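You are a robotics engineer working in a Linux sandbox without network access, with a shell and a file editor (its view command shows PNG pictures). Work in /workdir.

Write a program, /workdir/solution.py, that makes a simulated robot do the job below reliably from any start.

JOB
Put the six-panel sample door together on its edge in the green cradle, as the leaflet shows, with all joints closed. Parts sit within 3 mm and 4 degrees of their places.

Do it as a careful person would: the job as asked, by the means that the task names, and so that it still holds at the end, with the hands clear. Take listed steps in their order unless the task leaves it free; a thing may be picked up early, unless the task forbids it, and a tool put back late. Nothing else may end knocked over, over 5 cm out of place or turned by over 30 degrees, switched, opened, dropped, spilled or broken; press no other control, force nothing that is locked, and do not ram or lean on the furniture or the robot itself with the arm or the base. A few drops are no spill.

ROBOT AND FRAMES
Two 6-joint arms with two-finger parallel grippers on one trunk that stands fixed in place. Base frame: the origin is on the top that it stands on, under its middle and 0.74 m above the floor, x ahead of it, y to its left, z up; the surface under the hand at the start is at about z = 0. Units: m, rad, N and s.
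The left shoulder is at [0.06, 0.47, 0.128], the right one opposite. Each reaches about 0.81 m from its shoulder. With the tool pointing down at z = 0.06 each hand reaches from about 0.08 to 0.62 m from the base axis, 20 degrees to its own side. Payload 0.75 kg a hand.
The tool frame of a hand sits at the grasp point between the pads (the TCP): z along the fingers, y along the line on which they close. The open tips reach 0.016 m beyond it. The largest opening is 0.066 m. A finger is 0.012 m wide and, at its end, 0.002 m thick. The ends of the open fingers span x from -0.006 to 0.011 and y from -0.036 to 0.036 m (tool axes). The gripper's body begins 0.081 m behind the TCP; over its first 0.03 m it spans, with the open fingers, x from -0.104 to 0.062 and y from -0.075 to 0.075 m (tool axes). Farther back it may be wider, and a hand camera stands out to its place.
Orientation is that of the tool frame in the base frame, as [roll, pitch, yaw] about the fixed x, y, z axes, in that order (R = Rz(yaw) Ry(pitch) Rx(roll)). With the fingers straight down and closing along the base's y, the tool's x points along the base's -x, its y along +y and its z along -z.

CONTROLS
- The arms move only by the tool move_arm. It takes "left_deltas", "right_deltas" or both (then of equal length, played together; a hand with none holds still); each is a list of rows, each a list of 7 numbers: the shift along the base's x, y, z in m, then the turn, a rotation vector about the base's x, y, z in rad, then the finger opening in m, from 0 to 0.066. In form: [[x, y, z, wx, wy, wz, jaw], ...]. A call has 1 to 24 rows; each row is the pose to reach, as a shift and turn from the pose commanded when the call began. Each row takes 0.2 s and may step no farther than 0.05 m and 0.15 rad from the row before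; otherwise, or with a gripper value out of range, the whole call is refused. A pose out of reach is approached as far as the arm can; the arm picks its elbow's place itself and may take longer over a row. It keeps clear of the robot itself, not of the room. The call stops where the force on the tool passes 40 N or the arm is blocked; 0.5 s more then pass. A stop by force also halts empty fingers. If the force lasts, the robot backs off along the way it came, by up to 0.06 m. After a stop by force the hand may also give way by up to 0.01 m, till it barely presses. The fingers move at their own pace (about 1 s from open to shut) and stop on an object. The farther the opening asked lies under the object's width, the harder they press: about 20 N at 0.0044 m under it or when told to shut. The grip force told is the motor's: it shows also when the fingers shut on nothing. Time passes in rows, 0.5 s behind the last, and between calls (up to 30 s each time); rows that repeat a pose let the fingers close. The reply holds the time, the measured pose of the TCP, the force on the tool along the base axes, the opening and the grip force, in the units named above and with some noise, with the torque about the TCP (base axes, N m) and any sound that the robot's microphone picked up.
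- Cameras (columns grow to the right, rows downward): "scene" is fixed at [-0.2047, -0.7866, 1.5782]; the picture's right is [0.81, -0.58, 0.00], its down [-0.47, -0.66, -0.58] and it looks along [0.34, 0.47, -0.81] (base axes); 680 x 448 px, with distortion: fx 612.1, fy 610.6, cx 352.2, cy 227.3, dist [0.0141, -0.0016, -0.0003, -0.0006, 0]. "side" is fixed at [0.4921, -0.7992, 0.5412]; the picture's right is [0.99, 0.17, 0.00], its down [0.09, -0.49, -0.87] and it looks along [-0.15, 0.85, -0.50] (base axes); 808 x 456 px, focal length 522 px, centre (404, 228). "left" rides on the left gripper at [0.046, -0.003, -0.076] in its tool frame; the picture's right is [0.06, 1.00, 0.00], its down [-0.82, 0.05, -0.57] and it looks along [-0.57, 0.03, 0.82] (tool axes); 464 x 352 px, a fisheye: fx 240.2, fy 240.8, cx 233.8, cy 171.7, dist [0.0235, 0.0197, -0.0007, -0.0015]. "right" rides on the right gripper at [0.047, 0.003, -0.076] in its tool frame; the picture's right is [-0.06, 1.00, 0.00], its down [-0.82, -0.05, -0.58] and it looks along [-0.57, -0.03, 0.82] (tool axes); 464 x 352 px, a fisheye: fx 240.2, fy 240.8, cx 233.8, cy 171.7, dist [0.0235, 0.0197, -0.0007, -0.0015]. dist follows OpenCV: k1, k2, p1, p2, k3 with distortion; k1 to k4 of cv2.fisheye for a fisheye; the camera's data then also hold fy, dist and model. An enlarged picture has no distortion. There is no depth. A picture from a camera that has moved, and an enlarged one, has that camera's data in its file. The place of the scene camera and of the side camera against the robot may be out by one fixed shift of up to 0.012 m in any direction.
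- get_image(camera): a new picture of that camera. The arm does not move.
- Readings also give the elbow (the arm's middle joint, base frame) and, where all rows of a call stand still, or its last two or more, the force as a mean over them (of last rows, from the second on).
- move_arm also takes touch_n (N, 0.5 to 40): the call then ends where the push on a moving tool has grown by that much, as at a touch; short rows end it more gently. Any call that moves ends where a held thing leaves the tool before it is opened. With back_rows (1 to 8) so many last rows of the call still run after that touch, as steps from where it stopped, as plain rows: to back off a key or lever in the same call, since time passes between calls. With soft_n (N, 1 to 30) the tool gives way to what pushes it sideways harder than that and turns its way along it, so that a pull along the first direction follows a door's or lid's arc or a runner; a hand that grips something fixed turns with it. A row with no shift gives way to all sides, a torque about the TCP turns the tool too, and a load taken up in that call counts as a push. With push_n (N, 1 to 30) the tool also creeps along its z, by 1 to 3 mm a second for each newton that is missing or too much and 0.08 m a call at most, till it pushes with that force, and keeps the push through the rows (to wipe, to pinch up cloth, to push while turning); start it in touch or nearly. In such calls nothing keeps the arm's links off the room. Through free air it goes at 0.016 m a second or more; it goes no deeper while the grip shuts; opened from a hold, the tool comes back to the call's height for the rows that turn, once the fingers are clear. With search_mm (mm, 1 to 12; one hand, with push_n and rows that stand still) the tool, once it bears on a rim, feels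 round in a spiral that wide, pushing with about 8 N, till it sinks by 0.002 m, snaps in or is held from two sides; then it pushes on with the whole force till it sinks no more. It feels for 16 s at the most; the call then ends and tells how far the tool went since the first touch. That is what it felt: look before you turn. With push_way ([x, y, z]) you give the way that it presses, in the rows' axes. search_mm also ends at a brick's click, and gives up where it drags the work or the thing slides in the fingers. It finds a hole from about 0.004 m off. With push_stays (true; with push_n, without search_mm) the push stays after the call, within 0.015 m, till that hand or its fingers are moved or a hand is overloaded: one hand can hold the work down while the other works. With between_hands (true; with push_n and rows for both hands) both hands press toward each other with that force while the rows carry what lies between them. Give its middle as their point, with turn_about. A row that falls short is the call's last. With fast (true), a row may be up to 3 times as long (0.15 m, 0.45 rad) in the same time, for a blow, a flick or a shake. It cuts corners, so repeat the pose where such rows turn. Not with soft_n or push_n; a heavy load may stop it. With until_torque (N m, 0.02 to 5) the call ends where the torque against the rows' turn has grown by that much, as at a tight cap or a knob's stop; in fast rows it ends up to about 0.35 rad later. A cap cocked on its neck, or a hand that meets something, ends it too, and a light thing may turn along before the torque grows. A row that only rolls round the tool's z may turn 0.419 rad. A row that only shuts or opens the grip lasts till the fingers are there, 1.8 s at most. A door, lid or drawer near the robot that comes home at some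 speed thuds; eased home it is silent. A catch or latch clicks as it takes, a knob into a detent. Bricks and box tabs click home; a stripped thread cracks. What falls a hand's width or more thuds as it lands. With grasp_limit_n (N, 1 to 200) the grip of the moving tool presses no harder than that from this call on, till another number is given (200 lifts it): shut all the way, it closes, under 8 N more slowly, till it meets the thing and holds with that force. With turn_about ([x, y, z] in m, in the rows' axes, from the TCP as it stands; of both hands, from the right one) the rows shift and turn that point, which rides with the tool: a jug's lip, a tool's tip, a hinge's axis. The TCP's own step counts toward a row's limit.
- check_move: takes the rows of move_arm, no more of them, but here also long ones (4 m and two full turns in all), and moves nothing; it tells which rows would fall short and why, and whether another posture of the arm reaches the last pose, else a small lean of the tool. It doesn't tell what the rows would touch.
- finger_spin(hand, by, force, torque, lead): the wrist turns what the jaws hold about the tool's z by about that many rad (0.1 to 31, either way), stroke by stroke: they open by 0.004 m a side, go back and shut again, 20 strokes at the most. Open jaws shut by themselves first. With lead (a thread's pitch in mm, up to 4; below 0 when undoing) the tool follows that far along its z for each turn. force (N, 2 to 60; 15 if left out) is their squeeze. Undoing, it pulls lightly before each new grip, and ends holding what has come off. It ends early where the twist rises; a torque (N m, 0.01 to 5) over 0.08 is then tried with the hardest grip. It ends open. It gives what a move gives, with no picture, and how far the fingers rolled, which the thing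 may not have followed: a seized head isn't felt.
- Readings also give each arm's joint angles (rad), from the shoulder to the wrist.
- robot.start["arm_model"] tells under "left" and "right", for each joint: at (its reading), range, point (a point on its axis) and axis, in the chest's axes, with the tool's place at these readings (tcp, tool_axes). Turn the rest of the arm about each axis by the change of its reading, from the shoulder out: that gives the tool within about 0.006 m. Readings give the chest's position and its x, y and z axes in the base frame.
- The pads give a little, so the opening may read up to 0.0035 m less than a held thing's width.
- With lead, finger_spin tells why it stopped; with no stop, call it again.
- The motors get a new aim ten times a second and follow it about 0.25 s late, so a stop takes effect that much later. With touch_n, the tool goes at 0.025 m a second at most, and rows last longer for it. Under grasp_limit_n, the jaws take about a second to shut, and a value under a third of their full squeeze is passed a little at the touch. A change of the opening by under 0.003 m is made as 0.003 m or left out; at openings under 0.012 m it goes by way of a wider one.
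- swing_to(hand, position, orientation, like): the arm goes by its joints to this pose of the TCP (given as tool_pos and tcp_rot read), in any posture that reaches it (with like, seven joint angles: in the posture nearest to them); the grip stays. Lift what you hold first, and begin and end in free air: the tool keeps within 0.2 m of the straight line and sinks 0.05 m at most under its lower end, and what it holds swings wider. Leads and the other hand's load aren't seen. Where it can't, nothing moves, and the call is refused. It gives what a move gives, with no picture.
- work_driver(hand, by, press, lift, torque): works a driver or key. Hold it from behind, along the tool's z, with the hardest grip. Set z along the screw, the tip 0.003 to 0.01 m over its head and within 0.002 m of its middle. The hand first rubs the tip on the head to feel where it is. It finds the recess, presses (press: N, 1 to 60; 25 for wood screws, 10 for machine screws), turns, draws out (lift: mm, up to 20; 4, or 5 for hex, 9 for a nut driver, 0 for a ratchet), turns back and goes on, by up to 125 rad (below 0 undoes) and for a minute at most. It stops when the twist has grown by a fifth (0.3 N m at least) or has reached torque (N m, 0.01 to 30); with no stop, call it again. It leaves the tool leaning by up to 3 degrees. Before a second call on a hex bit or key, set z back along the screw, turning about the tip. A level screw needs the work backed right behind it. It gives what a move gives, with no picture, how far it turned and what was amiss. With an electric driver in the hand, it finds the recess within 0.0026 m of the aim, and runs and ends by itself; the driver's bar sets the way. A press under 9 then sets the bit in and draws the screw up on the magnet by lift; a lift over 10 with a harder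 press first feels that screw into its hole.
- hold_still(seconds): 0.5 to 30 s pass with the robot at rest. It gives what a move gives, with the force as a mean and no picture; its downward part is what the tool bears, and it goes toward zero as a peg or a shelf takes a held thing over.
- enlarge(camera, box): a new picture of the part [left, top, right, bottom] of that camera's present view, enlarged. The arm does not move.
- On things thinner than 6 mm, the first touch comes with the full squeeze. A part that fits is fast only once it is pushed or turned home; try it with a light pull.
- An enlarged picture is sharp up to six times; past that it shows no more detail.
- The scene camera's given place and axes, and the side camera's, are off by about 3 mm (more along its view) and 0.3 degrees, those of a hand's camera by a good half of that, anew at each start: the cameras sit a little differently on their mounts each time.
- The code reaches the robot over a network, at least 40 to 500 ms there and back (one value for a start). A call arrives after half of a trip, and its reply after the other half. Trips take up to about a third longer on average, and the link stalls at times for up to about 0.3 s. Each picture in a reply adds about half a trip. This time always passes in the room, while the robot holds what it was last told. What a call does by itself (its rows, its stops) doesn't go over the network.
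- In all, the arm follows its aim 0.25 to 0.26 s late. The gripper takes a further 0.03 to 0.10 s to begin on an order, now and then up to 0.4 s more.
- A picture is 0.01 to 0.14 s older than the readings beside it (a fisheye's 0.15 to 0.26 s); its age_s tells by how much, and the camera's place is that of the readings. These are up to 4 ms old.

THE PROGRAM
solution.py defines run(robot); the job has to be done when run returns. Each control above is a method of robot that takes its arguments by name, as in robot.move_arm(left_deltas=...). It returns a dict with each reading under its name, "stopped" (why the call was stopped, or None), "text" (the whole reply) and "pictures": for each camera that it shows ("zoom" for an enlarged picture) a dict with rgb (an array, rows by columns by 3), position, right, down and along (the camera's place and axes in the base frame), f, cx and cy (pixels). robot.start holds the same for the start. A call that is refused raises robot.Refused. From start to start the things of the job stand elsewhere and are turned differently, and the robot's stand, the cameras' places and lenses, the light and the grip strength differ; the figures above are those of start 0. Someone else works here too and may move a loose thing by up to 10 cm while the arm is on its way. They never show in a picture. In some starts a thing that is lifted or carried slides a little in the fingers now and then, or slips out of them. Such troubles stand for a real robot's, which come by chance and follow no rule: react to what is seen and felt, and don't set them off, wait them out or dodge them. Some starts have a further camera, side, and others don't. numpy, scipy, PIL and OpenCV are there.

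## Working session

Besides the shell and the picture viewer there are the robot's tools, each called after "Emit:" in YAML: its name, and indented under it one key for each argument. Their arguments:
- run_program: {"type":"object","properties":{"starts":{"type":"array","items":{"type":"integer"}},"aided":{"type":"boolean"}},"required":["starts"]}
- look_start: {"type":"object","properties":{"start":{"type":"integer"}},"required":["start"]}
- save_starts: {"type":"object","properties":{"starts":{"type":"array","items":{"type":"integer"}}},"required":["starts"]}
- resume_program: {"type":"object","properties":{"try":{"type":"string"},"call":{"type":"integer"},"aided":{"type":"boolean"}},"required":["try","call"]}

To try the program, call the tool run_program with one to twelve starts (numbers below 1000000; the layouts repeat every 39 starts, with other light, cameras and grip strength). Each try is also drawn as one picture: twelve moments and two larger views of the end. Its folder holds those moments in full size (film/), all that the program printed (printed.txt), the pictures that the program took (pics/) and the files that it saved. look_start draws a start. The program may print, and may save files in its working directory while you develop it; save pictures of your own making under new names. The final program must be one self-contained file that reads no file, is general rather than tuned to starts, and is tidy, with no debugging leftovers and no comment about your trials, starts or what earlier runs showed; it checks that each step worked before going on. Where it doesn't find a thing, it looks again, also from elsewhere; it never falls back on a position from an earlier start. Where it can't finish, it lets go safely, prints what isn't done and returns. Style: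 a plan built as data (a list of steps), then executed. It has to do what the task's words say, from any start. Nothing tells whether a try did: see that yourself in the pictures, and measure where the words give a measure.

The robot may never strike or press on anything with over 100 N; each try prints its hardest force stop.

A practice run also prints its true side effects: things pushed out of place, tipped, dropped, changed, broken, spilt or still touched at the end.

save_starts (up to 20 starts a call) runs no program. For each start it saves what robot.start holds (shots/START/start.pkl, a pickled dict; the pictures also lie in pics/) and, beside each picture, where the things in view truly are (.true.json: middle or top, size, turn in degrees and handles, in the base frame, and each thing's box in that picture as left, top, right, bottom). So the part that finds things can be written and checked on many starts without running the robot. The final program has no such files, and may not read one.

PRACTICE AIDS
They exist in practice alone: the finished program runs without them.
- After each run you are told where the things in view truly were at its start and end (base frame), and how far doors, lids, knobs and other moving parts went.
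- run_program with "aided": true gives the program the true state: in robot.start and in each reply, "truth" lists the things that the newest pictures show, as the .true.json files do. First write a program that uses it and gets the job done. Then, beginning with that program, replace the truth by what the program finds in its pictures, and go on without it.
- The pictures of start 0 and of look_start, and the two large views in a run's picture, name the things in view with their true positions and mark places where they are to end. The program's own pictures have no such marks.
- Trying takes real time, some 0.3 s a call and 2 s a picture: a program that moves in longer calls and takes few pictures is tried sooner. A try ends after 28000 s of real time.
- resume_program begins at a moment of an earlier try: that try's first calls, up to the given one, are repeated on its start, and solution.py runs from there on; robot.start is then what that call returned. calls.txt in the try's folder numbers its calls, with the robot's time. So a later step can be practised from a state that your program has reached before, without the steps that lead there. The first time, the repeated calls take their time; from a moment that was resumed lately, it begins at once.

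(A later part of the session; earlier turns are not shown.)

```bash
cd /workdir; cat src/80_plan.py src/85_steps.py
```

```text
# ---------------------------------------------------------------- grips and hand-overs

PAD = np.array([2.5, 0, 8]) * MM        # the middle of the pads in tool axes
JAW_ROOM = 12 * MM                      # jaws open by this much more than a part is wide
BACK = 0.045                            # a hand comes in and leaves along its axis by this much
HAND_OVER_COST = 4.0
GRIP = np.dtype([("frame", float, (4, 4)), ("width", float), ("cost", float)])

# The flat faces of a part (half sizes, mm), how far from its middle it may be held, and the axes that jaws close along.
FACES = {"stile": ((200, 10, 16), 30, (1, 2)),
         "end rail": ((18, 10, 63), 50, (0, 1)), "middle rail": ((16, 10, 63), 50, (0, 1)),
         "long muntin": ((51.5, 10, 12), 40, (1, 2)), "short muntin": ((27.5, 10, 12), 40, (1, 2)),
         "large panel": ((40.5, 7, 14), 40, (1,)), "small panel": ((16.5, 7, 14), 40, (1,))}


@functools.cache
def all_grips(kind):
    """Poses of the tool in a part's axes. It costs to hold with little of the pads or far from the middle."""
    half, lever, axes = FACES[kind]
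    half, grips = np.array(half) * MM, []
    pad = np.array(list(itertools.product(np.linspace(-6, 6, 5), [0], np.linspace(-8, 8, 7)))) * MM
    for axis in axes:
        closing, first = np.eye(3)[axis], np.eye(3)[axis - 1]
        reach = np.minimum(half - 5 * MM, lever * MM) * (1 - closing)
        spots = np.unique(list(itertools.product(*np.linspace(-reach, reach, 5).T)), axis=0)
        for angle, side in itertools.product(range(0, 360, 10), (1, -1)):
            approach = turn(closing * angle * DEG) @ first
            tool = np.c_[np.cross(side * closing, approach), side * closing, approach]
            bare = (np.abs(spots[:, None] + pad @ tool.T) > half).any(2).mean(1)
            costs = 4 * bare + (np.linalg.norm(spots, axis=1) / (lever * MM)) ** 2
            grips += [(pose(spot - tool @ PAD, tool), 2 * half[axis], cost) for spot, cost in zip(spots, costs)]
    grips = np.array(grips, GRIP).view(np.recarray)
    return grips[Boxes.join([PALM.boxes, LENS.boxes]).at(grips.frame).clearance(SHAPES[kind].boxes) > 10 * MM]


def priced(grips, costs):
    """Those of the grips that are possible, with more costs added."""
    grips = grips.copy()
    grips.cost += costs
    return grips[np.isfinite(grips.cost)]


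def tightness(clearance, least):
    return np.where(clearance > least, 2 * np.exp((least - np.maximum(clearance, least)) / (2.5 * MM)), np.inf)


def drawn_back(tools, by=BACK):
    return tools @ pose(-by * EZ)


@dataclass
class Choice:
    """How to hold a part and, if it has to change hands, where and with which grip the other hand takes it."""
    cost: float
    hand: str = None
    grip: np.record = None
    meeting: np.ndarray = None
    next_grip: np.record = None


class Planner:
    """Finds the cheapest way to get a part to a goal that it enters from above, past some gates."""

    def __init__(self, belief, part, goal, gates):
        self.belief, self.part, self.goal, self.gates = belief, part, goal, gates
        self.space = {hand: Space(belief, hand, [part], other_arm=False) for hand in HANDS}
        self.onward = functools.cache(self.onward)

    def reach(self, hand, tools, widths):
        """The strain and the clearance of a hand at some poses, be it open or shut on the part."""
        angles, strain = self.belief.solve(hand, tools)
        clearance = np.full(len(tools), -1.0)
        for width in np.unique(widths):
            chosen = np.isfinite(strain) & (widths == width)
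            if chosen.any():
                clearance[chosen] = np.minimum(*[self.space[hand].clearance(angles[chosen], width + room)
                                                 for room in (0, JAW_ROOM)])
        return strain, clearance

    def picks(self, hand):
        """The grips with which a hand can take the part from where it lies and lift it."""
        grips, frame = all_grips(self.part.kind), self.part.frame
        strain, clearance = self.reach(hand, frame @ grips.frame, grips.width)
        grips = priced(grips, np.where(clearance > 2.2 * MM, strain, np.inf))
        for up, back, least in ((6 * MM, 0, 2 * MM), (0, BACK, 6 * MM), (BACK, 0, 6 * MM)):
            strain, clearance = self.reach(hand, drawn_back(shifted(frame, up * EZ) @ grips.frame, back), grips.width)
            grips = priced(grips, 0.2 * strain + tightness(clearance, least))
        return grips

    def fits(self, hand, frames, widths, margin=3 * MM):
        """For each grip the cost of fitting the part with it, and how high above its goal the hand must let go."""
        costs, let_go = np.zeros(len(frames)), np.full(len(frames), np.inf)
        going = np.arange(len(frames))
        entered = max(self.gates.min() - 0.014, 0)
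        for rise in np.r_[self.gates.max() + 0.03, np.linspace(entered, 0, 1 + int(np.ceil(entered / 0.004)))]:
            strain, clearance = self.reach(hand, shifted(self.goal, rise * EZ) @ frames[going], widths[going])
            if rise >= entered:
                costs[going] += 0.7 * strain + 0.5 * tightness(clearance, margin)
            going = going[clearance > margin]
            let_go[going] = rise
        return costs + let_go / 0.02 + (let_go / 0.025) ** 2, let_go

    def best_fits(self, hand, grips, margin=3 * MM):
        """For each grip the least cost of fitting the part, the half turn that gives it, and the height to let go at."""
        turns = np.array(alike(self.part.kind))
        costs, let_go = np.moveaxis([self.fits(hand, turned @ grips.frame, grips.width, margin) for turned in turns], 1, 0)
        best = costs.argmin(0), np.arange(len(grips))
        return costs[best], turns[best[0]], let_go[best]

    def some(self, grips, count):
        """Cheap grips of several sorts."""
        return grips[np.argsort(grips.cost - 0.6 * self.belief.random.gumbel(size=len(grips)))[:count]]

    def onward(self, hand, hand_overs):
        """Grips of a hand, with the cost of fitting the part after so many hand-overs."""
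        grips = all_grips(self.part.kind)
        if hand_overs:
            grips = self.some(grips, 60)
            return priced(grips, self.meetings(hand, grips, self.onward(other(hand), hand_overs - 1))[0].min((0, 2), initial=np.inf))
        grips = self.some(priced(grips, self.fits(hand, grips.frame, grips.width)[0]), 24)
        twins = [np.rec.fromarrays([turned @ grips.frame, grips.width, grips.cost], GRIP) for turned in alike(self.part.kind)]
        return np.concatenate(twins).view(np.recarray)

    def meetings(self, giver, held, taken):
        """The cost of a hand-over and all that follows it, for each pose of the part and each pair of grips."""
        random, count = self.belief.random, 1200
        poses = np.tile(np.eye(4), (count, 1, 1))
        poses[:, :3, :3] = Rotation.from_quat(random.normal(size=(count, 4))).as_matrix()
        poses[:, :3, 3] = random.uniform([0.2, -0.08, 0.17], [0.38, 0.08, 0.33], (count, 3))
        poses = poses[self.part.shape.boxes.at(poses).clearance(self.space[giver].boxes) > 0.035]
        strains = []
        for hand, grips in ((giver, held), (other(giver), taken)):
            tools = poses[:, None] @ grips.frame
            strain = self.belief.solve(hand, tools)[1] + self.belief.solve(hand, drawn_back(tools))[1]
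            strains.append((0.5 * strain + 2 * np.maximum(tools[..., 2, 2] + 0.3, 0)).astype(np.float32))
        room = np.zeros((len(held), len(taken)))
        for (i, grip), width in itertools.product(enumerate(held), np.unique(taken.width)):
            chosen = taken.width == width
            room[i, chosen] = hand_boxes(width + JAW_ROOM).at(taken.frame[chosen]).clearance(
                hand_boxes(grip.width + JAW_ROOM).at(grip.frame))
        pairs = HAND_OVER_COST + tightness(room / 2, 3.5 * MM) + taken.cost
        return strains[0][:, :, None] + strains[1][:, None] + pairs.astype(np.float32), poses

    def can_meet(self, giver, meeting, held, taken):
        bodies = []
        for hand, grip in ((giver, held), (other(giver), taken)):
            angles = self.belief.solve(hand, np.array([meeting @ grip.frame, drawn_back(meeting @ grip.frame)]))[0]
            if self.space[hand].clearance(angles, grip.width + JAW_ROOM).min() < 0.025:
                return False
            bodies.append([self.space[hand].body(hand, at, grip.width + JAW_ROOM) for at in angles])
        return min(a.clearance(b)[0] for a, b in itertools.product(*bodies)) > 7 * MM

    def choose(self, hand, grips, best, margin=3 * MM):
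        """The best choice among these grips of a hand, if it beats the best so far."""
        if not len(grips):
            return best
        many = self.some(grips, 200)
        costs = many.cost + self.best_fits(hand, many, margin)[0]
        if costs.min() < best.cost:
            best = Choice(costs.min(), hand, many[costs.argmin()])
        for hand_overs in (1, 2):
            if best.cost < grips.cost.min() + (HAND_OVER_COST + 2) * hand_overs + 2:
                break
            held, taken = self.some(grips, 40), self.onward(other(hand), hand_overs - 1)
            costs, poses = self.meetings(hand, held, taken)
            costs += held.cost[:, None].astype(np.float32)
            for _ in range(60 if costs.size else 0):
                m, i, j = np.unravel_index(costs.argmin(), costs.shape)
                if costs[m, i, j] >= best.cost:
                    break
                if self.can_meet(hand, poses[m], held[i], taken[j]):
                    best = Choice(costs[m, i, j], hand, held[i], poses[m], taken[j])
                costs[m] = np.inf
        return best


# ---------------------------------------------------------------- the leaflet's steps

@dataclass
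class Step:
    name: str
    kind: str
    place: np.ndarray       # its pose in the cradle's axes
    gates: np.ndarray       # spans of height above that in which it has to find its way into something
    mates: tuple            # the parts that guide it in


def leaflet_steps():
    def step(name, kind, x, z, gates, mates=(), turned=np.eye(4)):
        return Step(name, kind, pose(np.array([x, 0, z]) * MM) @ turned, np.array(gates) * MM, tuple(mates))

    rails = {"left end rail": -END_RAIL_X, "left middle rail": -MIDDLE_RAIL_X,
             "right middle rail": MIDDLE_RAIL_X, "right end rail": END_RAIL_X}
    bays = list(zip(("left", "middle", "right"), (-BAY_X, 0, BAY_X), itertools.pairwise(rails)))
    steps = [step("bottom stile", "stile", 0, 28, [(21, 6)])]
    steps += [step(name, name.split(maxsplit=1)[1], x, 107, [(20, 13)], ["bottom stile"], spin(EZ, 180 * (x > 0)))
              for name, x in rails.items()]
    steps += [step(f"lower {bay} panel", "large panel" if x else "small panel", x, 69.5,
                   [(152.5, 150), (132.5, 131)], mates) for bay, x, mates in bays]
    steps += [step(f"{bay} muntin", "long muntin" if x else "short muntin", x, 107, [(88, 86), (75, 68)], mates)
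              for bay, x, mates in bays]
    steps += [step(f"upper {bay} panel", "large panel" if x else "small panel", x, 144.5, [(77.5, 75), (57.5, 56)], mates)
              for bay, x, mates in bays]
    return steps + [step("top stile", "stile", 0, 186, [(20, 13)], rails, spin(EX, 180))]


PLAN = leaflet_steps()
```

```bash
cd /workdir; cat src/90_job.py
```

```text
# ---------------------------------------------------------------- the work

# Points of the table and the ways to look at them.
SURVEY = {"left": [((0.40, 0.05), (0.5, -0.6)), ((0.36, 0.10), (-0.25, -0.25)), ((0.17, 0.2), (-0.35, -0.3)),
                   ((0.32, 0.36), (-0.3, 0.35)), ((0.30, 0.45), (0.1, 0.5)), ((0.55, 0.45), (0.6, 0.3)),
                   ((0.53, 0.17), (0.6, 0)), ((0.35, 0.3), (0, -0.6))],
          "right": [((0.40, 0), (0.5, 0.6)), ((0.33, -0.08), (-0.3, 0.25)), ((0.27, -0.33), (-0.3, -0.1)),
                    ((0.5, -0.3), (0.6, -0.1)), ((0.53, -0.1), (0.5, 0.1)), ((0.4, -0.28), (0, 0.6))]}
UNSEEN = Boxes.around([block((100, 800), 600, (0, 80)), block((460, 800), 400, (0, 130)),
                       block((520, 800), 400, (0, 270))])       # kept clear of until the table has been seen
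DOWNWARD = np.diag([-1.0, 1.0, -1.0])


class Job:
    def __init__(self, robot):
        self.belief = Belief(robot.start)
        self.arms = {hand: Arm(robot, self.belief, hand) for hand in HANDS}
        self.placed = {}
        self.unseen = [UNSEEN]

    @property
    def door(self):
        return next(thing for thing in self.belief.things if thing.kind == "cradle")

    # -- getting about

    def space(self, hand, **options):
        return Space(self.belief, hand, also=self.unseen, **options)

    def go(self, hand, angles):
        arm = self.arms[hand]
        corners = np.vstack([arm.angles, self.space(hand).route(angles)])
        stopped = arm.follow(np.vstack([np.linspace(a, b, 12)[1:] for a, b in itertools.pairwise(corners)]))
        if stopped:
            raise Trouble(f"the {hand} arm was stopped on its way: {stopped}")

    def park(self, hand):
        """Takes a hand out of the other's way."""
        side = 1 if hand == "left" else -1
        tools = [pose([x, side * y, z], DOWNWARD) for x in (0.36, 0.42) for y in (0.33, 0.39) for z in (0.2, 0.25)]
        angles, strain = self.belief.solve(hand, np.array(tools))
        best = angles[np.argmin(strain - 200 * self.space(hand, other_arm=False).present(angles))]
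        if np.abs(best - self.arms[hand].angles).max() > 0.3:
            self.go(hand, best)

    def face(self, hand, points, way, **options):
        """Brings a hand's camera to see some points. Tells whether it could."""
        for angles in self.space(hand).viewpoints(points, way, **options)[:3]:
            try:
                self.go(hand, angles)
                return True
            except NoWay:
                continue
        return False

    def look(self, hand, points=None):
        return self.belief.see(self.arms[hand].picture(points))

    def look_at(self, hand, part):
        if self.look(hand).get(part, 1) < 0.45:
            raise Lost(part)

    def outline(self, thing):
        return carry(self.belief.frame(thing), thing.shape.corners)

    # -- finding things

    def views(self, hand, sights):
        found = []
        for point, way in sights:
            if self.face(hand, np.array([[*point, 0]]), [*way, -1], within=8, far=(0.28, 0.36)):
                found.append(View(self.belief, self.arms[hand].picture()))
        self.park(hand)
        return found

    def survey(self):
        """Looks the table over until everything is found."""
        self.park("right")
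        for attempt in range(3):
            aside = self.belief.random.normal(0, 0.03 * attempt, 2)
            views = [view for hand in HANDS for view in self.views(hand, [(point + aside, way) for point, way in SURVEY[hand]])]
            search = Search(self.belief, views)
            lacking = search.everything(any_way_up=bool(attempt or self.placed))
            if self.unseen and "cradle" not in lacking:
                search.walls()
            if not lacking:
                self.unseen = []
                return
        raise Trouble("not found: " + ", ".join(lacking))

    def nearer_hand(self, point):
        return min(HANDS, key=lambda hand: np.linalg.norm(self.belief.chain[hand].shoulder - point))

    def relocate(self, part):
        """Forgets a part that is not where it was and looks for it, at first near there."""
        belief, near = self.belief, self.belief.frame(part)[:3, 3]
        hand = part.holder or self.nearer_hand(near)
        on_rest = [thing for thing in belief.things if thing.kind == "rest" and not part.holder
                   and np.linalg.norm(thing.frame[:2, 3] - near[:2]) < 0.07]
        belief.remove(part)
        self.unseen = [Boxes.around([block(130, 130, (0, 80 if on_rest else 35))]).at(pose(near * [1, 1, 0]))]
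        self.arms[hand].set_jaw(WIDE)
        self.park(other(hand))
        views = self.views(hand, [(near[:2], way) for way in ((0.35, 0), (-0.2, 0.3), (-0.2, -0.3))])
        if Search(belief, views).everything(any_way_up=True):
            self.survey()
        self.unseen = []

    def stripes(self, part, axis, side):
        """The greatest step in brightness across one side of a part; None if that side cannot be seen."""
        hand, length = self.nearer_hand(part.frame[:3, 3]), np.eye(3)[2 - axis]
        middle = side * part.shape.high[axis] * np.eye(3)[axis]
        if part.kind == "stile":        # between its mortises
            middle += BAY_X * MM * EX * np.sign(part.frame[1, 0] * self.belief.chain[hand].shoulder[1])
        patch = middle + (np.linspace(-25, 25, 25)[:, None, None] * length + np.linspace(-7, 7, 15)[:, None] * EY) * MM
        points = carry(part.frame, patch).reshape(-1, 3)
        self.park(other(hand))
        if not self.face(hand, points[::31], unit(-side * part.frame[:3, axis] - EZ), within=12, far=(0.15, 0.22)):
            return None
        self.look_at(hand, part)
        picture = self.arms[hand].picture(points)
        local = carry(inverse(self.belief.camera(hand)) @ part.frame, patch)
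        profile = np.log(picture.colours(picture.project(local)).mean((0, 2)))
        steps = profile[2:] - profile[:-2]
        return np.abs(steps - np.median(steps)).max()

    def find_groove(self, part):
        """Makes sure on which side a part that has one groove has it."""
        axis, unclear = (2 if part.kind == "stile" else 0), 0.11
        here = self.stripes(part, axis, 1) or unclear
        if here < 2 * unclear:
            there = self.stripes(part, axis, -1) or unclear
            if there == here:
                raise Trouble(f"the groove of a {part.kind} cannot be seen")
            if there > here:
                self.belief.turn_over(part, spin(EY, 180))
        part.groove_seen = True

    # -- taking parts

    def goal(self, step):
        """A step's place, shifted as far as the parts that guide it in stand off theirs."""
        goal = self.door.frame @ step.place
        shifts = [np.zeros(3)] * (not step.mates)
        for mate in (self.placed[name] for name in step.mates):
            meant = self.door.frame @ mate.place
            joint = np.clip(carry(inverse(meant), goal[:3, 3] + step.gates.min() * EZ), mate.shape.low, mate.shape.high)
            shifts.append(carry(mate.frame, joint) - carry(meant, joint))
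        return shifted(goal, np.mean(shifts, axis=0) * [1, 1, 0])

    def planner(self, step, part):
        return Planner(self.belief, part, self.goal(step), step.gates)

    def choose(self, step):
        """The part for a step that is easiest to fit, and how to take it."""
        best, chosen = Choice(np.inf), None
        for part in self.belief.things:
            if part.kind == step.kind and part.place is None:
                planner = self.planner(step, part)
                for hand in HANDS:
                    choice = planner.choose(hand, planner.picks(hand), best)
                    if choice is not best:
                        best, chosen = choice, part
        if chosen is None:
            raise Trouble(f"no {step.kind} lies so that it can be taken and fitted")
        return chosen, best

    def grasp(self, hand, part, grip):
        """Closes in on a part by sight and shuts the jaws on it."""
        arm, belief = self.arms[hand], self.belief

        def target(back):
            return drawn_back(belief.frame(part) @ grip.frame, back)

        arm.set_jaw(WIDE)
        self.go(hand, belief.solve(hand, target(BACK + 0.02))[0])
        belief.loosen_thing(part, spread((1.5, 1.5, 0.1), (0.1, 0.1, 1)))
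        self.look_at(hand, part)
        arm.set_jaw(grip.width + JAW_ROOM)
        try:
            arm.slide(target(0.028), 0.6)
            self.look_at(hand, part)
            arm.settle(target(0.024), spread(2, 1.5), pose(PAD))
            arm.slide(target(0), 0.3, free=False)
            self.look_at(hand, part)
            if np.linalg.norm(gap(target(0), arm.tool)[:3]) > 6 * MM:
                raise Lost(part)
            arm.settle(target(0), spread(1.5, 1.5), pose(PAD), tries=2)
            arm.set_jaw(0)
            if abs(arm.opening - grip.width) > 3.5 * MM:
                raise Lost(part)
        except Lost:
            self.let_go(hand, grip.width, -(BACK + 0.02) * arm.tool[:3, 2])
            raise

    def note_held(self, hand, part):
        """The part now goes with this hand, square between its pads."""
        belief = self.belief
        belief.hand_to(part, hand)
        pads = belief.tool(hand) @ pose(PAD)
        belief.loosen_thing(part, spread((0.8, 2, 0.8), (3, 1.5, 3)), pads)
        held = inverse(pose(PAD)) @ part.frame
        normal = max(np.r_[held[:3, :3].T, -held[:3, :3].T], key=lambda axis: axis[1])
        lean = np.cross(normal, EY)
        gain = adjoint(inverse(pads)) @ (belief.gain(part) - belief.tool_gain(hand))
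        belief.measure(gain[[1, 3, 5]], np.array([-held[:3, 3] @ normal, lean[0], lean[2]]), spread(0.5, 1)[[1, 3, 5]])

    def pick(self, part, choice):
        hand, arm = choice.hand, self.arms[choice.hand]
        self.park(other(hand))
        self.grasp(hand, part, choice.grip)
        self.note_held(hand, part)
        if arm.slide(shifted(arm.tool, BACK * EZ), 0.4, free=False):
            raise Lost(part)
        self.check_held(part)

    def check_held(self, part):
        hand = part.holder
        self.belief.loosen_thing(part, spread((1, 0.2, 1), (0.3, 2, 0.3)), self.belief.tool(hand) @ pose(PAD))
        if self.arms[hand].opening < 3 * MM:
            raise Lost(part)
        self.look(hand)

    def let_go(self, hand, width, way):
        arm = self.arms[hand]
        arm.set_jaw(width + JAW_ROOM)
        arm.slide(shifted(arm.tool, way), 0.4, free=False)

    def hand_over(self, part, choice):
        giver, taker = part.holder, other(part.holder)
        self.park(taker)
        self.go(giver, self.belief.solve(giver, choice.meeting @ inverse(part.frame))[0])
        self.check_held(part)
        self.grasp(taker, part, choice.next_grip)
        self.note_held(taker, part)
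        self.let_go(giver, choice.grip.width, -BACK * self.arms[giver].tool[:3, 2])
        self.check_held(part)
        self.park(giver)

    @staticmethod
    def present_grip(part):
        frame = inverse(part.frame)
        return np.array([(frame, 2 * FACES[part.kind][0][np.abs(frame[:3, 1]).argmax()] * MM, 0)], GRIP).view(np.recarray)

    def bring_to_hand(self, step, part):
        """Hands the part over until it is held so that it can be fitted."""
        for _ in range(4):
            choice = self.planner(step, part).choose(part.holder, self.present_grip(part), Choice(np.inf), 1.5 * MM)
            if choice.hand is None:
                break
            if choice.meeting is None:
                return
            self.hand_over(part, choice)
        raise Trouble(f"the {step.name} is not held so that it can be fitted")

    # -- fitting parts

    def fit(self, step, part):
        hand, arm, belief = part.holder, self.arms[part.holder], self.belief
        grip = self.present_grip(part)
        _, (turned,), (let_go,) = self.planner(step, part).best_fits(hand, grip, 1.5 * MM)
        half = part.shape.high
        within = np.r_[0.9, 0.9, 2, np.minimum(1.1 / half[[2, 0, 0]], 20)] * MM

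        def tool_at(rise, aside=0.0):
            return shifted(self.goal(step) @ pose(aside * EX), rise * EZ) @ turned @ inverse(part.frame)

        def observe():
            self.look(other(hand), self.near_piece(part, other(hand), 0.02))
            self.look(hand)

        self.park(other(hand))
        self.go(hand, belief.solve(hand, tool_at(step.gates.max() + 0.03))[0])
        self.check_held(part)
        self.watch(other(hand), self.near_piece(part, other(hand), 0.06) - 0.02 * EZ)
        observe()
        arm.slide(tool_at(step.gates.max() + 0.01))
        observe()
        for top, bottom in step.gates:
            for aside in np.array([0, 0, 0.8, -0.8, 0, 1.5, -1.5, 0.5, -0.5, 0]) * MM:
                focus = inverse(tool_at(0)) @ pose(self.goal(step)[:3, 3] - half[2] * EZ)
                arm.settle(tool_at(top + 0.004, aside), within, focus)
                arm.slide(tool_at(bottom - 0.007, aside), 0.06, free=False)
                self.note_contact(part)
                observe()
                if self.height(step, part) < bottom - 0.003:
                    break
                arm.slide(tool_at(top + 0.007), 0.2, free=False)
                self.note_contact(part)
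                observe()
            else:
                raise Trouble(f"the {step.name} does not go in")
        arm.slide(tool_at(let_go or -0.004), 0.15, free=False)
        self.note_contact(part)
        observe()
        belief.hand_to(part, None)
        part.place = step.place @ turned
        self.placed[step.name] = part
        self.let_go(hand, grip.width[0], (BACK + 0.02) * EZ)
        self.verify(step, part, other(hand))

    def near_piece(self, part, hand, below):
        """Corners around a part, or around a stile's end on this hand's side, and so far below it."""
        frame, corners = self.belief.frame(part), part.shape.corners.copy()
        if part.kind == "stile":
            corners[:, 0] = (0.145 + 0.055 * np.sign(corners[:, 0])) * np.sign(frame[1, 0] * self.belief.chain[hand].shoulder[1])
        points = carry(frame, corners)
        return np.vstack([points, np.maximum(points - below * EZ, [-9, -9, 0.015])])

    def watch(self, hand, points):
        """Brings a hand's camera before the door."""
        inward = -np.sign(self.belief.chain[hand].shoulder[1])
        if not self.face(hand, points, self.door.frame[:3, 1] + [0, 0.25 * inward, -0.45], within=15, far=(0.19, 0.34)):
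            raise Trouble(f"the {hand} hand cannot get a view of the door")

    def height(self, step, part):
        """How far the higher end of a part is above its goal."""
        goal = self.goal(step)
        meant = min((goal @ turned for turned in alike(part.kind)), key=lambda frame: np.linalg.norm(gap(frame, self.belief.frame(part))[3:]))
        ends = np.outer([-1, 1], part.shape.high * EX)
        return (carry(self.belief.frame(part), ends) - carry(meant, ends))[:, 2].max()

    def note_contact(self, part):
        """The held part has touched the door: it may have slipped, and the door's parts may have given way."""
        self.belief.loosen_thing(part, spread((0.7, 0.2, 0.7), (0.4, 2, 0.4)), self.belief.tool(part.holder) @ pose(PAD))
        for thing in self.placed.values():
            if family(thing.kind) == "rail":
                self.belief.loosen_thing(thing, spread((0.15, 0.1, 0.05), (0.3, 0.3, 0.1)), shifted(self.door.frame @ thing.place, -SHOULDER * MM * EZ))

    def verify(self, step, part, hand):
        belief, meant = self.belief, self.door.frame @ part.place
        rise = max(part.frame[2, 3] - meant[2, 3], 0)
        belief.loosen_thing(part, spread(200, 30))
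        part.frame = shifted(meant, rise / 2 * EZ)
        belief.fix(part, part.frame, spread((0.7, 0.5, 2 + rise / MM / 2), (0.7, 1.5, 0.5)), belief.gain(self.door))
        self.look(hand, self.near_piece(part, hand, rise / 2) + rise / 4 * EZ)
        self.look(other(hand))
        support = self.look(hand, self.near_piece(part, hand, 0.005)).get(part, 0)
        if support < 0.5 or self.height(step, part) > 3 * MM:
            raise Trouble(f"the {step.name} is not down in its place")

    def carry_out(self, step):
        for _ in range(6):
            try:
                for part in self.belief.things:
                    if part.kind == step.kind in ALIKE and not part.groove_seen:
                        self.find_groove(part)
                part, choice = self.choose(step)
                self.pick(part, choice)
                self.bring_to_hand(step, part)
                return self.fit(step, part)
            except Lost as lost:
                self.relocate(lost.part)
        raise Trouble(f"the {step.name} was lost again and again")
```

```bash
cd /workdir; cat dev/wrap.py dev/lv.sh dev/ov.py dev/lib.py dev/t_plan.py; ls runs | tail -20; ls dev; ls runs/013*
```

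```text
# dev harness: logs to files, overlays, checkpoints
import os; os.environ['OMP_NUM_THREADS']='1'; os.environ['OPENBLAS_NUM_THREADS']='1'
import sys,time,pickle,traceback,glob; sys.path.insert(0,'/workdir/dev')
from belief0 import *
cv2.setNumThreads(1)
class D: sd=0; n=0; clock=0; job=None; truth=None; f=None; depth=0; reply=None; pics=True; t0=time.time()
def log(*a):
    if D.f is None: D.f=open('log.txt','w')
    print(f'{D.n:4d} {D.clock:6.1f} '+' '*D.depth+' '.join(str(x) for x in a),file=D.f,flush=True)
def r1(v,k=1): return '['+' '.join(f'{x:.{k}f}' for x in np.ravel(v))+']'
def six(e): return r1(np.asarray(e)/spread(1,1))
class R:
    def __init__(s,robot,start=None): s.r=robot; s.start=start or robot.start; s.Refused=robot.Refused
    def __getattr__(s,k):
        def f(**kw):
            o=getattr(s.r,k)(**kw); D.n+=1; D.clock=o.get('clock',D.clock)
            if o.get('truth'): D.truth=o['truth']
            if k=='move_arm':
                D.reply=o; h='left' if 'left_deltas' in kw else 'right'
                t=[l for l in o['text'].splitlines() if 'sound' in l.lower() or 'short' in l.lower() or 'heard' in l.lower()]
                if o['stopped'] or t: log('!!',h,o['stopped'],t,'F',r1(o[h+'_contact_force']))
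            return o
        return f
def short(a):
    if isinstance(a,Step): return a.name
    if isinstance(a,Thing): return a.kind
    if isinstance(a,str): return a
    if isinstance(a,Choice): return f'cost {a.cost:.1f} {a.hand} w{a.grip.width*1e3:.0f} at {r1(carry(a.grip.frame,PAD)*1e3,0)} z{r1(a.grip.frame[:3,2],2)}'+('' if a.meeting is None else f' meet {r1(a.meeting[:3,3]*1e3,0)} next w{a.next_grip.width*1e3:.0f} at {r1(carry(a.next_grip.frame,PAD)*1e3,0)} z{r1(a.next_grip.frame[:3,2],2)}')
    return ''
def traced(cls,name):
    f=getattr(cls,name)
    def g(s,*a,**k):
        log(name,*[short(x) for x in a]); D.depth+=1
        try: return f(s,*a,**k)
        except Trouble as e: log('TROUBLE in',name,e); raise
        finally: D.depth-=1
    setattr(cls,name,g)
def state(B):
    out=[]; st=getattr(D,'step',None)
    for t in B.things:
        if t.holder or (st and D.job.placed.get(st.name) is t):
            cr=D.job.door.frame; s=''
            if st and st.kind==t.kind:
                F=inverse(cr)@B.frame(t); G=inverse(cr)@D.job.goal(st)
                e=min((gap(F,G@S) for S in alike(t.kind)),key=lambda e:np.linalg.norm(e[3:]))
                if np.linalg.norm(e[3:])<.3:
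                    J=adjoint(inverse(pose(B.frame(t)[:3,3],cr[:3,:3])))@(B.gain(t)-B.gain(D.job.door))
                    s='off '+six(e)+(' sd '+six(np.sqrt(np.diag(J@B.cov@J.T))) if D.sd else '')
            out.append(s)
    return ' '.join(out)
_see=Belief.see
def see(B,pic):
    if D.job is None or B is not D.job.belief or getattr(D,'quiet',0): return _see(B,pic)
    keep={}; _fit=B.fit
    def fit(p,w): keep['f']=_fit(p,w); return keep['f']
    B.fit=fit; held={t:t.frame.copy() for t in B.things if t.holder}; tool=B.tool(pic.hand)
    try: sup=_see(B,pic)
    finally: del B.fit
    f=keep.get('f')
    if D.pics:
        os.makedirs('ov',exist_ok=True); im=draw(pic,f.edges,f.matched) if f else np.clip(pic.rgb,0,255).astype(np.uint8)
        cv2.putText(im,f'{D.n} {pic.hand[0]}',(4,16),0,.55,(255,255,0),1,cv2.LINE_AA); Image.fromarray(im).save(f'ov/{D.n:04d}.jpg',quality=88)
    log('see',pic.hand[0],' '.join(f"{'*' if t.holder else ''}{t.kind.replace(' ','')[:6]}:{v*10:.0f}" for t,v in sup.items() if t.holder or v<.6),
        'dT',r1(np.array([np.linalg.norm(x) for x in gap(B.tool(pic.hand),tool).reshape(2,3)])/[MM,DEG]),*['slip '+six(gap(t.frame@pose(carry(inverse(F),PAD)),F@pose(carry(inverse(F),PAD)))) for t,F in held.items()],state(B))
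    return sup
Belief.see=see
_review=Search.review
def review(s):
    D.quiet=1
    try: _review(s)
    finally: D.quiet=0
Search.review=review
_settle=Arm.settle
def settle_(s,goal,within,focus=np.eye(4),**k):
    n=D.n; e0=gap(s.tool@focus,goal@focus); r=_settle(s,goal,within,focus,**k); log('settle',D.n-n,f'{r:.1f}',six(e0),'->',six(gap(s.tool@focus,goal@focus))); return r
Arm.settle=settle_
_jaw=Arm.set_jaw
def set_jaw(s,o):
    r=_jaw(s,o); log('jaw',s.hand[0],f'{o*1e3:.0f} -> {s.opening*1e3:.1f} F {D.reply[s.hand+"_finger_force"]}'); return r
Arm.set_jaw=set_jaw
_follow=Arm.follow
def follow(s,path,pace=1.0,free=True,**k):
    r=_follow(s,path,pace,free,**k)
    if not free: log('push',s.hand[0],'lag',six(gap(s.chain.tool(s.angles),s.chain.tool(path[-1]))),'F',r1(D.reply[s.hand+'_contact_force']),state(s.belief))
    return r
Arm.follow=follow
for n in('survey','pick','hand_over','fit','press','grasp','relocate','find_groove','verify','give_up','nudge_in'):
    if hasattr(Job,n): traced(Job,n)
def checkpoint(job,tag):
    rs={h:a.robot for h,a in job.arms.items()}
    for a in job.arms.values(): a.robot=None
    os.makedirs('ck',exist_ok=True); sh=[(t,t.shape) for t in job.belief.things]
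    for t,_ in sh: t.shape=None
    pickle.dump((job,D.n),open(f'ck/{tag}.pkl','wb'))
    for t,s in sh: t.shape=s
    for h,a in job.arms.items(): a.robot=rs[h]
    log('CHECKPOINT',tag)
def restore(path,robot=None):
    job,n=pickle.load(open(path,'rb'))
    for t in job.belief.things: t.shape=SHAPES[t.kind]
    if robot is not None:
        for a in job.arms.values(): a.robot=robot
        D.n=n; D.job=job
    return job
def begin(robot):
    """a new job, or the checkpoint that fits a resumed try"""
    r=R(robot)
    if 'arm_model' in robot.start and robot.start.get('clock',0)<1:
        D.job=Job(r); return D.job,None
    path=open('/workdir/dev/resume.txt').read().strip(); return restore(path,r),os.path.basename(path)[:-4]

_str=Job.stripes
def stripes(s,*a):
    r=_str(s,*a); log('stripes',a[1:],r); return r
Job.stripes=stripes
#!/bin/bash
# compact log view: lv.sh RUN FROM TO [pattern]
awk -v a=$2 -v b=$3 '$1+0>=a && $1+0<=b && $1 ~ /^[0-9]+$/' /workdir/runs/$1/log.txt | grep -E "${4:-.}" | grep -v 'CHECKPOINT' | sed -E 's/^ *([0-9]+) +[0-9.]+ /\1/; s/-0\.0/0/g; s/([ [-])0\.0/\10/g; s/([ [-])0\./\1./g; s/  +/ /g' | cut -c1-${W:-150}
import sys,glob; sys.path.insert(0,'/workdir/dev')
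from PIL import Image
d=sys.argv[1]; ns=eval(sys.argv[2]); cols=int(sys.argv[3]) if len(sys.argv)>3 else 4; sz=int(sys.argv[4]) if len(sys.argv)>4 else 400
d=glob.glob(f'/workdir/runs/{d}')[-1]
import os
ims=[Image.open(f).resize((sz,sz),Image.LANCZOS) for n in ns if os.path.exists(f:=f'{d}/ov/{n:04d}.jpg')]
S=Image.new('RGB',(sz*cols,sz*((len(ims)+cols-1)//cols)))
for k,m in enumerate(ims): S.paste(m,((k%cols)*sz,(k//cols)*sz))
S.save('/tmp/m.png')
import glob,os,sys,types
def source(upto='99'):
    return ''.join(open(f).read() for f in sorted(glob.glob('/workdir/src/*.py')) if os.path.basename(f)[:2]<=upto)
def load(path=None):
    m=types.ModuleType('door'); sys.modules['door']=m
    for f in sorted(glob.glob((path or '/workdir/src')+'/*.py')): exec(compile(open(f).read(),f,'exec'),m.__dict__)
    return m
import os; os.environ['OMP_NUM_THREADS']='1'; os.environ['OPENBLAS_NUM_THREADS']='1'
import sys,pickle; sys.path.insert(0,'/workdir/dev')
from belief0 import *
def desc(T): return f"z{np.round(T[:3,2],2)} x{np.round(T[:3,0],1)}"
for s in eval(sys.argv[1]):
    B=pickle.load(open(f'/workdir/dev/beliefs/{s}.pkl','rb')); cr=[t for t in B.things if t.kind=='cradle'][0]
    for t in B.things:
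        if t.kind=='stile' and t.frame[0,2]<0: t.frame=t.frame@spin(EY,180)
        if t.kind=='end rail' and t.frame[1,0]>0: t.frame=t.frame@spin(EZ,180)
    print('start',s,cr.frame[:2,3]*1e3)
    for st in PLAN:
        t0=time.time(); best=Choice(np.inf); goal=cr.frame@st.place; bp=None
        for part in [t for t in B.things if t.kind==st.kind and t.place is None]:
            P=Planner(B,part,goal,st.gates)
            for h in HANDS:
                c=P.choose(h,P.picks(h),best)
                if c is not best: best,bp,BP=c,part,P
        if bp is None: print('  ',st.name,'NO PLAN'); bp=part
        else:
            g=best.grip if best.meeting is None else best.next_grip; h=best.hand if best.meeting is None else other(best.hand)
            c,tu,lg=BP.best_fits(h,np.array([g],GRIP).view(np.recarray))
            print(f"  {st.name:20s} {time.time()-t0:4.1f}s cost {best.cost:5.1f} {best.hand[0]}{'' if best.meeting is None else '>'+h[0]} pick {desc(bp.frame@best.grip.frame)} at {np.round(carry(best.grip.frame,PAD)*1e3)} fit {c[0]:.1f} w{g.width*1e3:.0f} {desc(st.place@tu[0]@g.frame)} at {np.round(carry(tu[0]@g.frame,PAD)*1e3)} letgo {lg[0]*1e3:.0f}",flush=True)
        bp.frame=goal; bp.place=st.place
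009_start15
009_start18
009_start21
009_start22
009_start27
009_start3
009_start33
009_start5
009_start8
010_start0
011_start0
011_start3
012_start0
012_start13
012_start3
012_start8
013_start0
013_start13
013_start3
013_start8
__pycache__
b0.pkl
b1.pkl
base.py
belief0.py
beliefs
bundle.py
bundle2.py
cradle_fit.py
fake.py
kinfit.py
lib.py
lv.sh
mont.py
ortho.py
ov.py
pm.py
sag.py
src_old
stats.py
sysid.py
t_plan.py
t_search.py
truth0.json
wrap.py
runs/013_start0:
calls.txt
ck
film
film.png
log.txt
ov
pics
printed.txt
solution.py

runs/013_start13:
calls.txt
ck
film
film.png
log.txt
ov
pics
printed.txt
solution.py

runs/013_start3:
calls.txt
ck
film
film.png
log.txt
ov
pics
printed.txt
solution.py

runs/013_start8:
calls.txt
ck
film
film.png
log.txt
ov
pics
printed.txt
solution.py
```

View /workdir/start0/pics/000_scene.png

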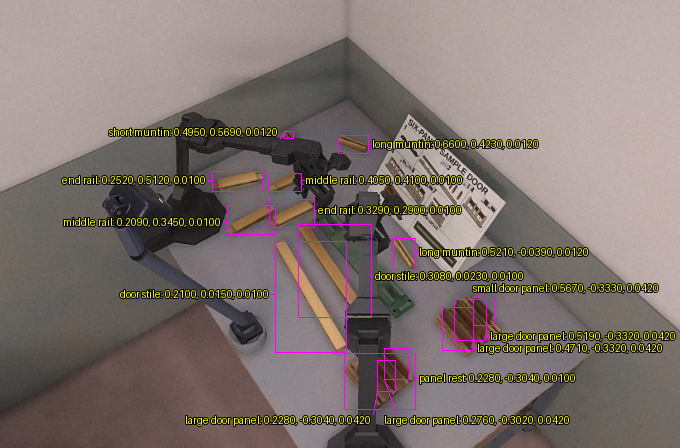

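```bash
cd /workdir; dev/lv.sh 013_start13 30 100 | head -90
```

```text
31STEP 0 bottom stile
31find_groove stile
33 see l dT [1.7 0] 
34 stripes (2, 1) 04197359
36 see l dT [.7 .1] 
37 stripes (2, -1) .52579284
37find_groove stile
39 see l dT [1.4 .1] 
40 stripes (2, 1) 03874588
42 see l dT [.4 .1] 
43 stripes (2, -1) .5625999
43pick stile cost 6.7 left w32 at [-15 -5 0] z[.50 .87 00] meet [229 31 246] next w20 at [15 0 6] z[-.64 00 -.77]
43 grasp left stile 
44 jaw l 66 -> 66.1 F 0
46 see l dT [1.0 .2] 
47 jaw l 44 -> 44.1 F .1
49 see l dT [.6 .1] 
52 settle 3 .6 [-1.4 2.8 1.3 .5 .2 .1] -> [-.1 -.9 .6 -.1 -.4 0]
53 push l lag [-.5 1.5 -1.0 .3 .2 .2] F [-.6 1.2 .4] 
54 see l dT [.4 0] 
55 settle 1 .6 [-.2 1.8 -.8 .3 .2 .2] -> [.4 .7 -.4 .2 -.1 .1]
56 jaw l 0 -> 31.6 F 32.6
57 push l lag [-1.5 1.1 -6.0 .8 .8 -.2] F [-.4 .1 -4.4] 
58 see l *stile:9 dT [.1 0] slip [-.3 .5 .6 .1 .4 .1] 
58hand_over stile cost 5.2 left w32 at [-16 -6 0] z[.49 .87 00] meet [246 38 238] next w20 at [15 0 6] z[-.64 00 -.77]
60 see l *stile:9 dT [.6 .2] slip [0 0 .1 0 .8 -.1] 
60 grasp right stile 
61 jaw r 66 -> 66.1 F 0
63 see r *stile:9 dT [1.6 .2] slip [0 1.9 -1.9 1.4 -1.2 -.5] 
64 jaw r 32 -> 31.9 F .1
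66 see r *stile:9 dT [.7 .1] slip [-.7 .5 -.6 -.1 0 -.1] 
67 settle 1 .9 [.9 -3.5 -1.7 -.3 .8 -.2] -> [.9 -1.3 .3 0 .4 -.3]
68 push r lag [1.0 -1.3 -1.0 -.2 0 -.2] F [-1.5 -3.4 -1.0] 
69 see r *stile:9 dT [1.1 .1] slip [-.1 -.5 -.1 -.1 0 .3] 
71 settle 2 .5 [.7 -.3 -1.8 0 .2 -.1] -> [.6 -.5 -.2 .2 0 .1]
72 jaw r 0 -> 19.4 F 33.4
73 jaw l 44 -> 44.4 F .2
74 push l lag [.2 .8 3.6 -.5 -.1 .1] F [-.1 -.2 -1.5] 
75 see r *stile:9 dT [.3 .1] slip [-.6 -.5 -1.6 .9 -1.2 -.7] 
76fit bottom stile stile
78 see r *stile:9 dT [.4 .1] slip [-.2 0 -.6 -.3 -.5 .3] off [.9 -5.1 46.1 -1.3 -.1 .3]
80 see l *stile:6 dT [1.2 .2] slip [-.2 -.2 -.2 .2 0 0] off [.1 -4.1 46.5 -1.3 -.3 .1]
81 see r *stile:9 dT [.2 0] slip [.1 0 -.2 -.1 0 0] off [0 -3.1 46.7 -1.3 -.2 .1]
83 see l *stile:6 dT [.1 .1] slip [0 0 -.2 -.1 0 .1] off [0 1.0 33.4 0 .2 .2]
84 see r *stile:9 dT [1.4 .2] slip [0 .3 .3 0 0 .1] off [-1.0 -1.1 34.2 -.1 .3 0]
85 settle 1 1.0 [-1.1 1.1 9.2 .3 .1 0] -> [-.6 .3 -.5 0 .1 .1]
86 push r lag [1.4 1.2 3.4 .2 -.3 -.3] F [-1.4 .1 0] off [-1.2 1.6 2.4 .3 .2 -.3]
87 see l *stile:9 dT [.1 0] slip [1.0 0 -1.0 .1 1.3 0] off [.7 1.7 2.4 .4 -1.2 -.4]
88 see r *stile:9 dT [1.0 .1] slip [-.7 .2 .5 -.2 -.1 -.1] off [-.5 .8 3.4 .2 -1.0 -.2]
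89 push r lag [.1 -.5 -6.1 -.4 .2 -.3] F [1.7 .6 -.1] off [.5 .2 21.6 -.3 -.4 -.3]
90 see l *stile:9 dT [.1 0] slip [0 0 -.2 .1 -.8 -.2] off [.7 .2 22.0 -.1 .4 -.2]
91 see r *stile:9 dT [.3 .1] slip [-.1 0 .4 .1 -.1 -.2] off [-.7 -.7 22.7 -.1 .6 -.1]
94 settle 3 1.0 [-.7 .8 -2.3 .6 .1 -.1] -> [.8 -.4 .1 .2 0 0]
95 push r lag [.9 .4 3.6 .4 -.2 -.1] F [.8 -.9 .5] off [-.5 1.0 2.6 .2 .4 -.1]
96 see l *stile:9 dT [.1 0] slip [-.1 0 0 0 0 0] off [-.6 1.1 2.6 .2 .4 0]
97 see r *stile:9 dT [.3 0] slip [.2 0 .1 .1 0 -.1] off [-1.9 .4 3.0 .3 .5 0]
98 push r lag [-1.3 -1.1 -5.2 -.2 .4 0] F [-.3 .4 -.3] off [1.1 -1.2 22.5 -.4 -.1 -.1]
99 see l *stile:9 dT [0 0] slip [.2 0 -.7 -.1 -.4 0] off [1.7 -1.2 23.1 -.4 .2 0]
100 see r *stile:9 dT [.2 .1] slip [.1 0 .3 -.1 -.2 -.2] off [.7 -1.6 23.7 -.5 .5 .1]
```

```bash
cd /workdir; for r in 011_start0 012_start8 012_start0 013_start0; do echo $r; grep -E 'CHECKPOINT|TROUBLE|!!' runs/$r/log.txt | cut -c1-140; done; dev/lv.sh 013_start0 0 9999 | tail -32 | head -22; cat dev/belief0.py | head -60
```

```text
011_start0
  52   92.0 CHECKPOINT 0
 109  155.4 CHECKPOINT 1
 145  195.1 CHECKPOINT 2
 183  240.2 CHECKPOINT 3
 221  282.9 CHECKPOINT 4
 283  363.3 CHECKPOINT 5
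012_start8
  31   49.6 CHECKPOINT 0
 149  202.1 CHECKPOINT 1
 155  215.5  TROUBLE in find_groove a end rail is not where it was
 203  277.2 CHECKPOINT 2
 237  320.6 CHECKPOINT 3
 274  367.0 CHECKPOINT 4
 289  392.6  !! left stopped in row 15 (left hand): the held thing left the tool; the commanded pose is now the measured one ['heard: thud']
 289  392.6  TROUBLE in hand_over the left arm was stopped on its way: stopped in row 15 (left hand): the held thing left the tool; the comm
012_start0
  31   46.8 CHECKPOINT 0
  95  136.1   TROUBLE in verify the bottom stile is not down in its place
  95  136.1  TROUBLE in fit the bottom stile is not down in its place
013_start0
  31   47.2 CHECKPOINT 0
  95  132.3 CHECKPOINT 1
 139  186.1   TROUBLE in verify the left end rail is not down in its place
 139  186.1  TROUBLE in fit the left end rail is not down in its place
108 see l dT [1.0 .2] 
109 jaw l 48 -> 48.0 F 0
111 see l dT [.8 .2] 
112 settle 1 .4 [1.0 -.7 3.3 .1 .1 -.2] -> [0 -.5 .6 0 0 -.1]
113 push l lag [.6 .6 1.2 .2 -.2 0] F [1.0 -.1 1.2] 
114 see l dT [.6 .1] 
115 settle 1 .9 [.1 .9 1.2 .2 -.2 .2] -> [-.3 1.3 .4 .2 0 .1]
116 jaw l 0 -> 35.5 F 20.6
117 push l lag [.3 0 -.4 0 -.2 .1] F [.2 .5 -1.7] 
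118 see l *endrai:9 dT [.3 .1] slip [.3 -.8 .7 1.0 -.5 .4] 
118fit left end rail end rail
120 see l *endrai:9 shortm:5 dT [.1 0] slip [.2 .1 .5 .4 -.5 .1] off [1.7 .2 50.1 .1 0 -.5]
122 see r leafle:6 dT [.5 .3] slip [0 0 -.1 0 0 0] off [1.2 -.1 50.1 .1 0 -.5]
123 see l *endrai:9 shortm:5 dT [0 0] slip [0 0 0 .1 0 0] off [1.1 -.2 49.5 .1 .1 -.7]
125 see r *endrai:8 dT [.5 0] slip [0 0 0 -.4 .1 0] off [1.7 .9 29.7 -.2 0 .2]
126 see l *endrai:9 dT [.1 .1] slip [0 0 0 .1 0 0] off [1.8 1.7 30.2 -.2 .1 0]
128 settle 2 1.0 [1.4 -1.7 6.2 .1 .2 0] -> [-.3 .7 -.3 .1 .4 .1]
129 push l lag [.5 .4 .8 -.2 .1 .1] F [2.0 -.6 1.3] off [-.4 .4 6.8 -.1 -.2 .1]
130 see r *endrai:9 dT [.8 0] slip [-.4 .1 -.2 -.1 -.3 .1] off [-.9 .6 7.5 .2 -.1 .2]
131 see l *endrai:9 dT [.4 .2] slip [.2 -.1 -.1 .1 -.8 0] off [-.6 1.3 8.3 .9 0 .1]
132 push l lag [.4 .1 3.1 -.2 -.8 -.2] F [.4 .3 4.3] off [-.1 .4 -.8 .8 -.2 -.2]
133 see r *endrai:9 dT [.2 0] slip [0 .1 -.1 -.2 -.1 0] off [-.4 .4 -.7 .9 -.1 0]
# free-camera fitting used to measure shapes and the arms' errors
import sys,time,pickle,json; sys.path.insert(0,'/workdir/dev'); import lib
lib.load(); from door import *
import door
from PIL import Image
np.set_printoptions(linewidth=200,suppress=True,precision=2)
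KIND={'door stile':'stile','large door panel':'large panel','small door panel':'small panel','panel rest':'rest','door leaflet':'leaflet'}
def true_bodies(start):
    out=[]
    for t in json.load(open('/workdir/dev/truth0.json'))[str(start%39)]:
        k=KIND.get(t['name'],t['name'])
        if k in('rest','leaflet'): continue
        T=pose(t['centre'])@spin(EZ,t['yaw'])
        if t['tilt']==90: T=T@spin(EX,-90)
        if 'panel' in k: T[2,3]=0.0423
        out.append([k,T])
    L=[T for k,T in out if k=='large panel']; S=[T for k,T in out if k=='small panel']
    for s in S:
        m=min(L,key=lambda T:np.linalg.norm(T[:3,3]-s[:3,3])); out.append(['rest',shifted(m,[0,0,-m[2,3]])])
    return out
def read_tool(st,h): return pose(st[h+'_tool_pos'],Rotation.from_euler('xyz',st[h+'_tcp_rot']).as_matrix())
def hand_bodies(tool,w):
    return [(FINGER,tool@pose([0,w/2,0])),(FINGER,tool@pose([0,-w/2,0],np.diag([1.,-1,1])))]
def draw(pic,edges,matched,shift=None,scale=1):
    im=np.clip(pic.rgb,0,255).astype(np.uint8); im=cv2.resize(im,None,fx=scale,fy=scale)
    for i in range(len(edges.pixel)):
        p=edges.pixel[i]+(0 if shift is None else shift[i])*edges.across[i]; a=(p+0.5-edges.along[i]*2)*scale-0.5; b=(p+0.5+edges.along[i]*2)*scale-0.5
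        col=((0,255,0) if edges.mixed[i] else (0,255,255)) if matched[i]>0.5 else ((255,0,0) if edges.mixed[i] else (255,0,255))
        cv2.line(im,tuple((a*16).astype(int).tolist()),tuple((b*16).astype(int).tolist()),col,1,cv2.LINE_AA,4)
    return im
def sheet(ims,cols,path='/tmp/m.png'):
    w=max(i.shape[1] for i in ims); h=max(i.shape[0] for i in ims); rows=(len(ims)+cols-1)//cols
    S=Image.new('RGB',(w*cols,h*rows))
    for k,m in enumerate(ims): S.paste(Image.fromarray(m),((k%cols)*w,(k//cols)*h))
    if S.width>2000: S=S.resize((2000,int(S.height*2000/S.width)),Image.LANCZOS)
    S.save(path)
rng=np.random.default_rng(0)
def fit_free(p,things,sig_cam,sig_thing,e0=np.zeros(6),wide=True):
    """camera error e (tool-origin, base axes) and planar thing errors"""
    pic=Picture(p['name'],p); h=p['name']; tool0=read_tool(p['st'],h); M=inverse(tool0)@pic.frame
    n=len(things); G=np.r_[sig_cam,np.tile(sig_thing,n)]; u=np.zeros(6+3*n)
    for rnd in range(3):
        x=G*u; tool=moved(tool0,e0+x[:6])
        bodies=[(SHAPES[k],moved(T,np.r_[x[6+3*i:8+3*i],0,0,0,x[8+3*i]])) for i,(k,T) in enumerate(things)]+hand_bodies(tool,p['st'][h+'_gripper_width'])
        E=Edges(pic,tool@M,bodies,np.arange(n))
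        if len(E.pixel)<3: return dict(e=e0,matched=np.zeros(0))
        J=np.zeros((len(E.pixel),len(u))); J[:,:6]=-E.rows@adjoint(pose(tool[:3,3]))
        for i in range(n):
            m=E.body==i; J[m,6+3*i:9+3*i]=(E.rows[m]@adjoint(pose(bodies[i][1][:3,3])))[:,[0,1,5]]
        B=J*G; off=-B@u; sd=np.linalg.norm(B,axis=1)
        if rnd==0 and wide:
            E.seek(np.clip(3*sd,5,110)); us=guess_widely(E,B,off,rng)
            rs=[settle(E,B,off,v,(4,3,2,1.5)) for v in us]; u=max(rs,key=lambda r:E.score(off+B@r[0],1.5*E.blur)-.5*r[0]@r[0])[0]
        else:
            E.seek(np.full(len(sd),10.)); u,info,matched=settle(E,B,off,u,(4,3,2,1.5,1.5))
    C=np.linalg.inv(info)*G*G[:,None]
    return dict(pic=pic,E=E,matched=matched,shift=off+B@u,e=e0+(G*u)[:6],x=G*u,C=C,J=J)
```

```bash
cd /workdir; dev/lv.sh 013_start0 133 139 | head -14; python dev/ov.py 013_start0 "[130,131,133,134,137,138,139]" 4 420
```

```text
133 see r *endrai:9 dT [.2 0] slip [0 .1 -.1 -.2 -.1 0] off [-.4 .4 -.7 .9 -.1 0]
134 see l *endrai:9 dT [.3 .2] slip [-.2 0 0 0 -.1 0] off [-.5 .8 -.2 1.1 -.2 .1]
135 jaw l 48 -> 47.6 F .1
136 push l lag [-.5 2.0 .7 -.5 -.1 .5] F [-.4 -.2 -3.1] off [-.5 .8 -.2 1.1 -.2 .1]
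136 verify left end rail end rail right
137 see r dT [.6 .1] off [.5 .2 .4 0 .4 .1]
138 see l shortm:5 dT [.9 0] off [.3 .9 .3 -.5 .3 0]
139 see r dT [.2 0] off [.3 .9 .3 -.5 .3 0]
139 TROUBLE in verify the left end rail is not down in its place
139 TROUBLE in fit the left end rail is not down in its place
139Traceback (most recent call last):
```

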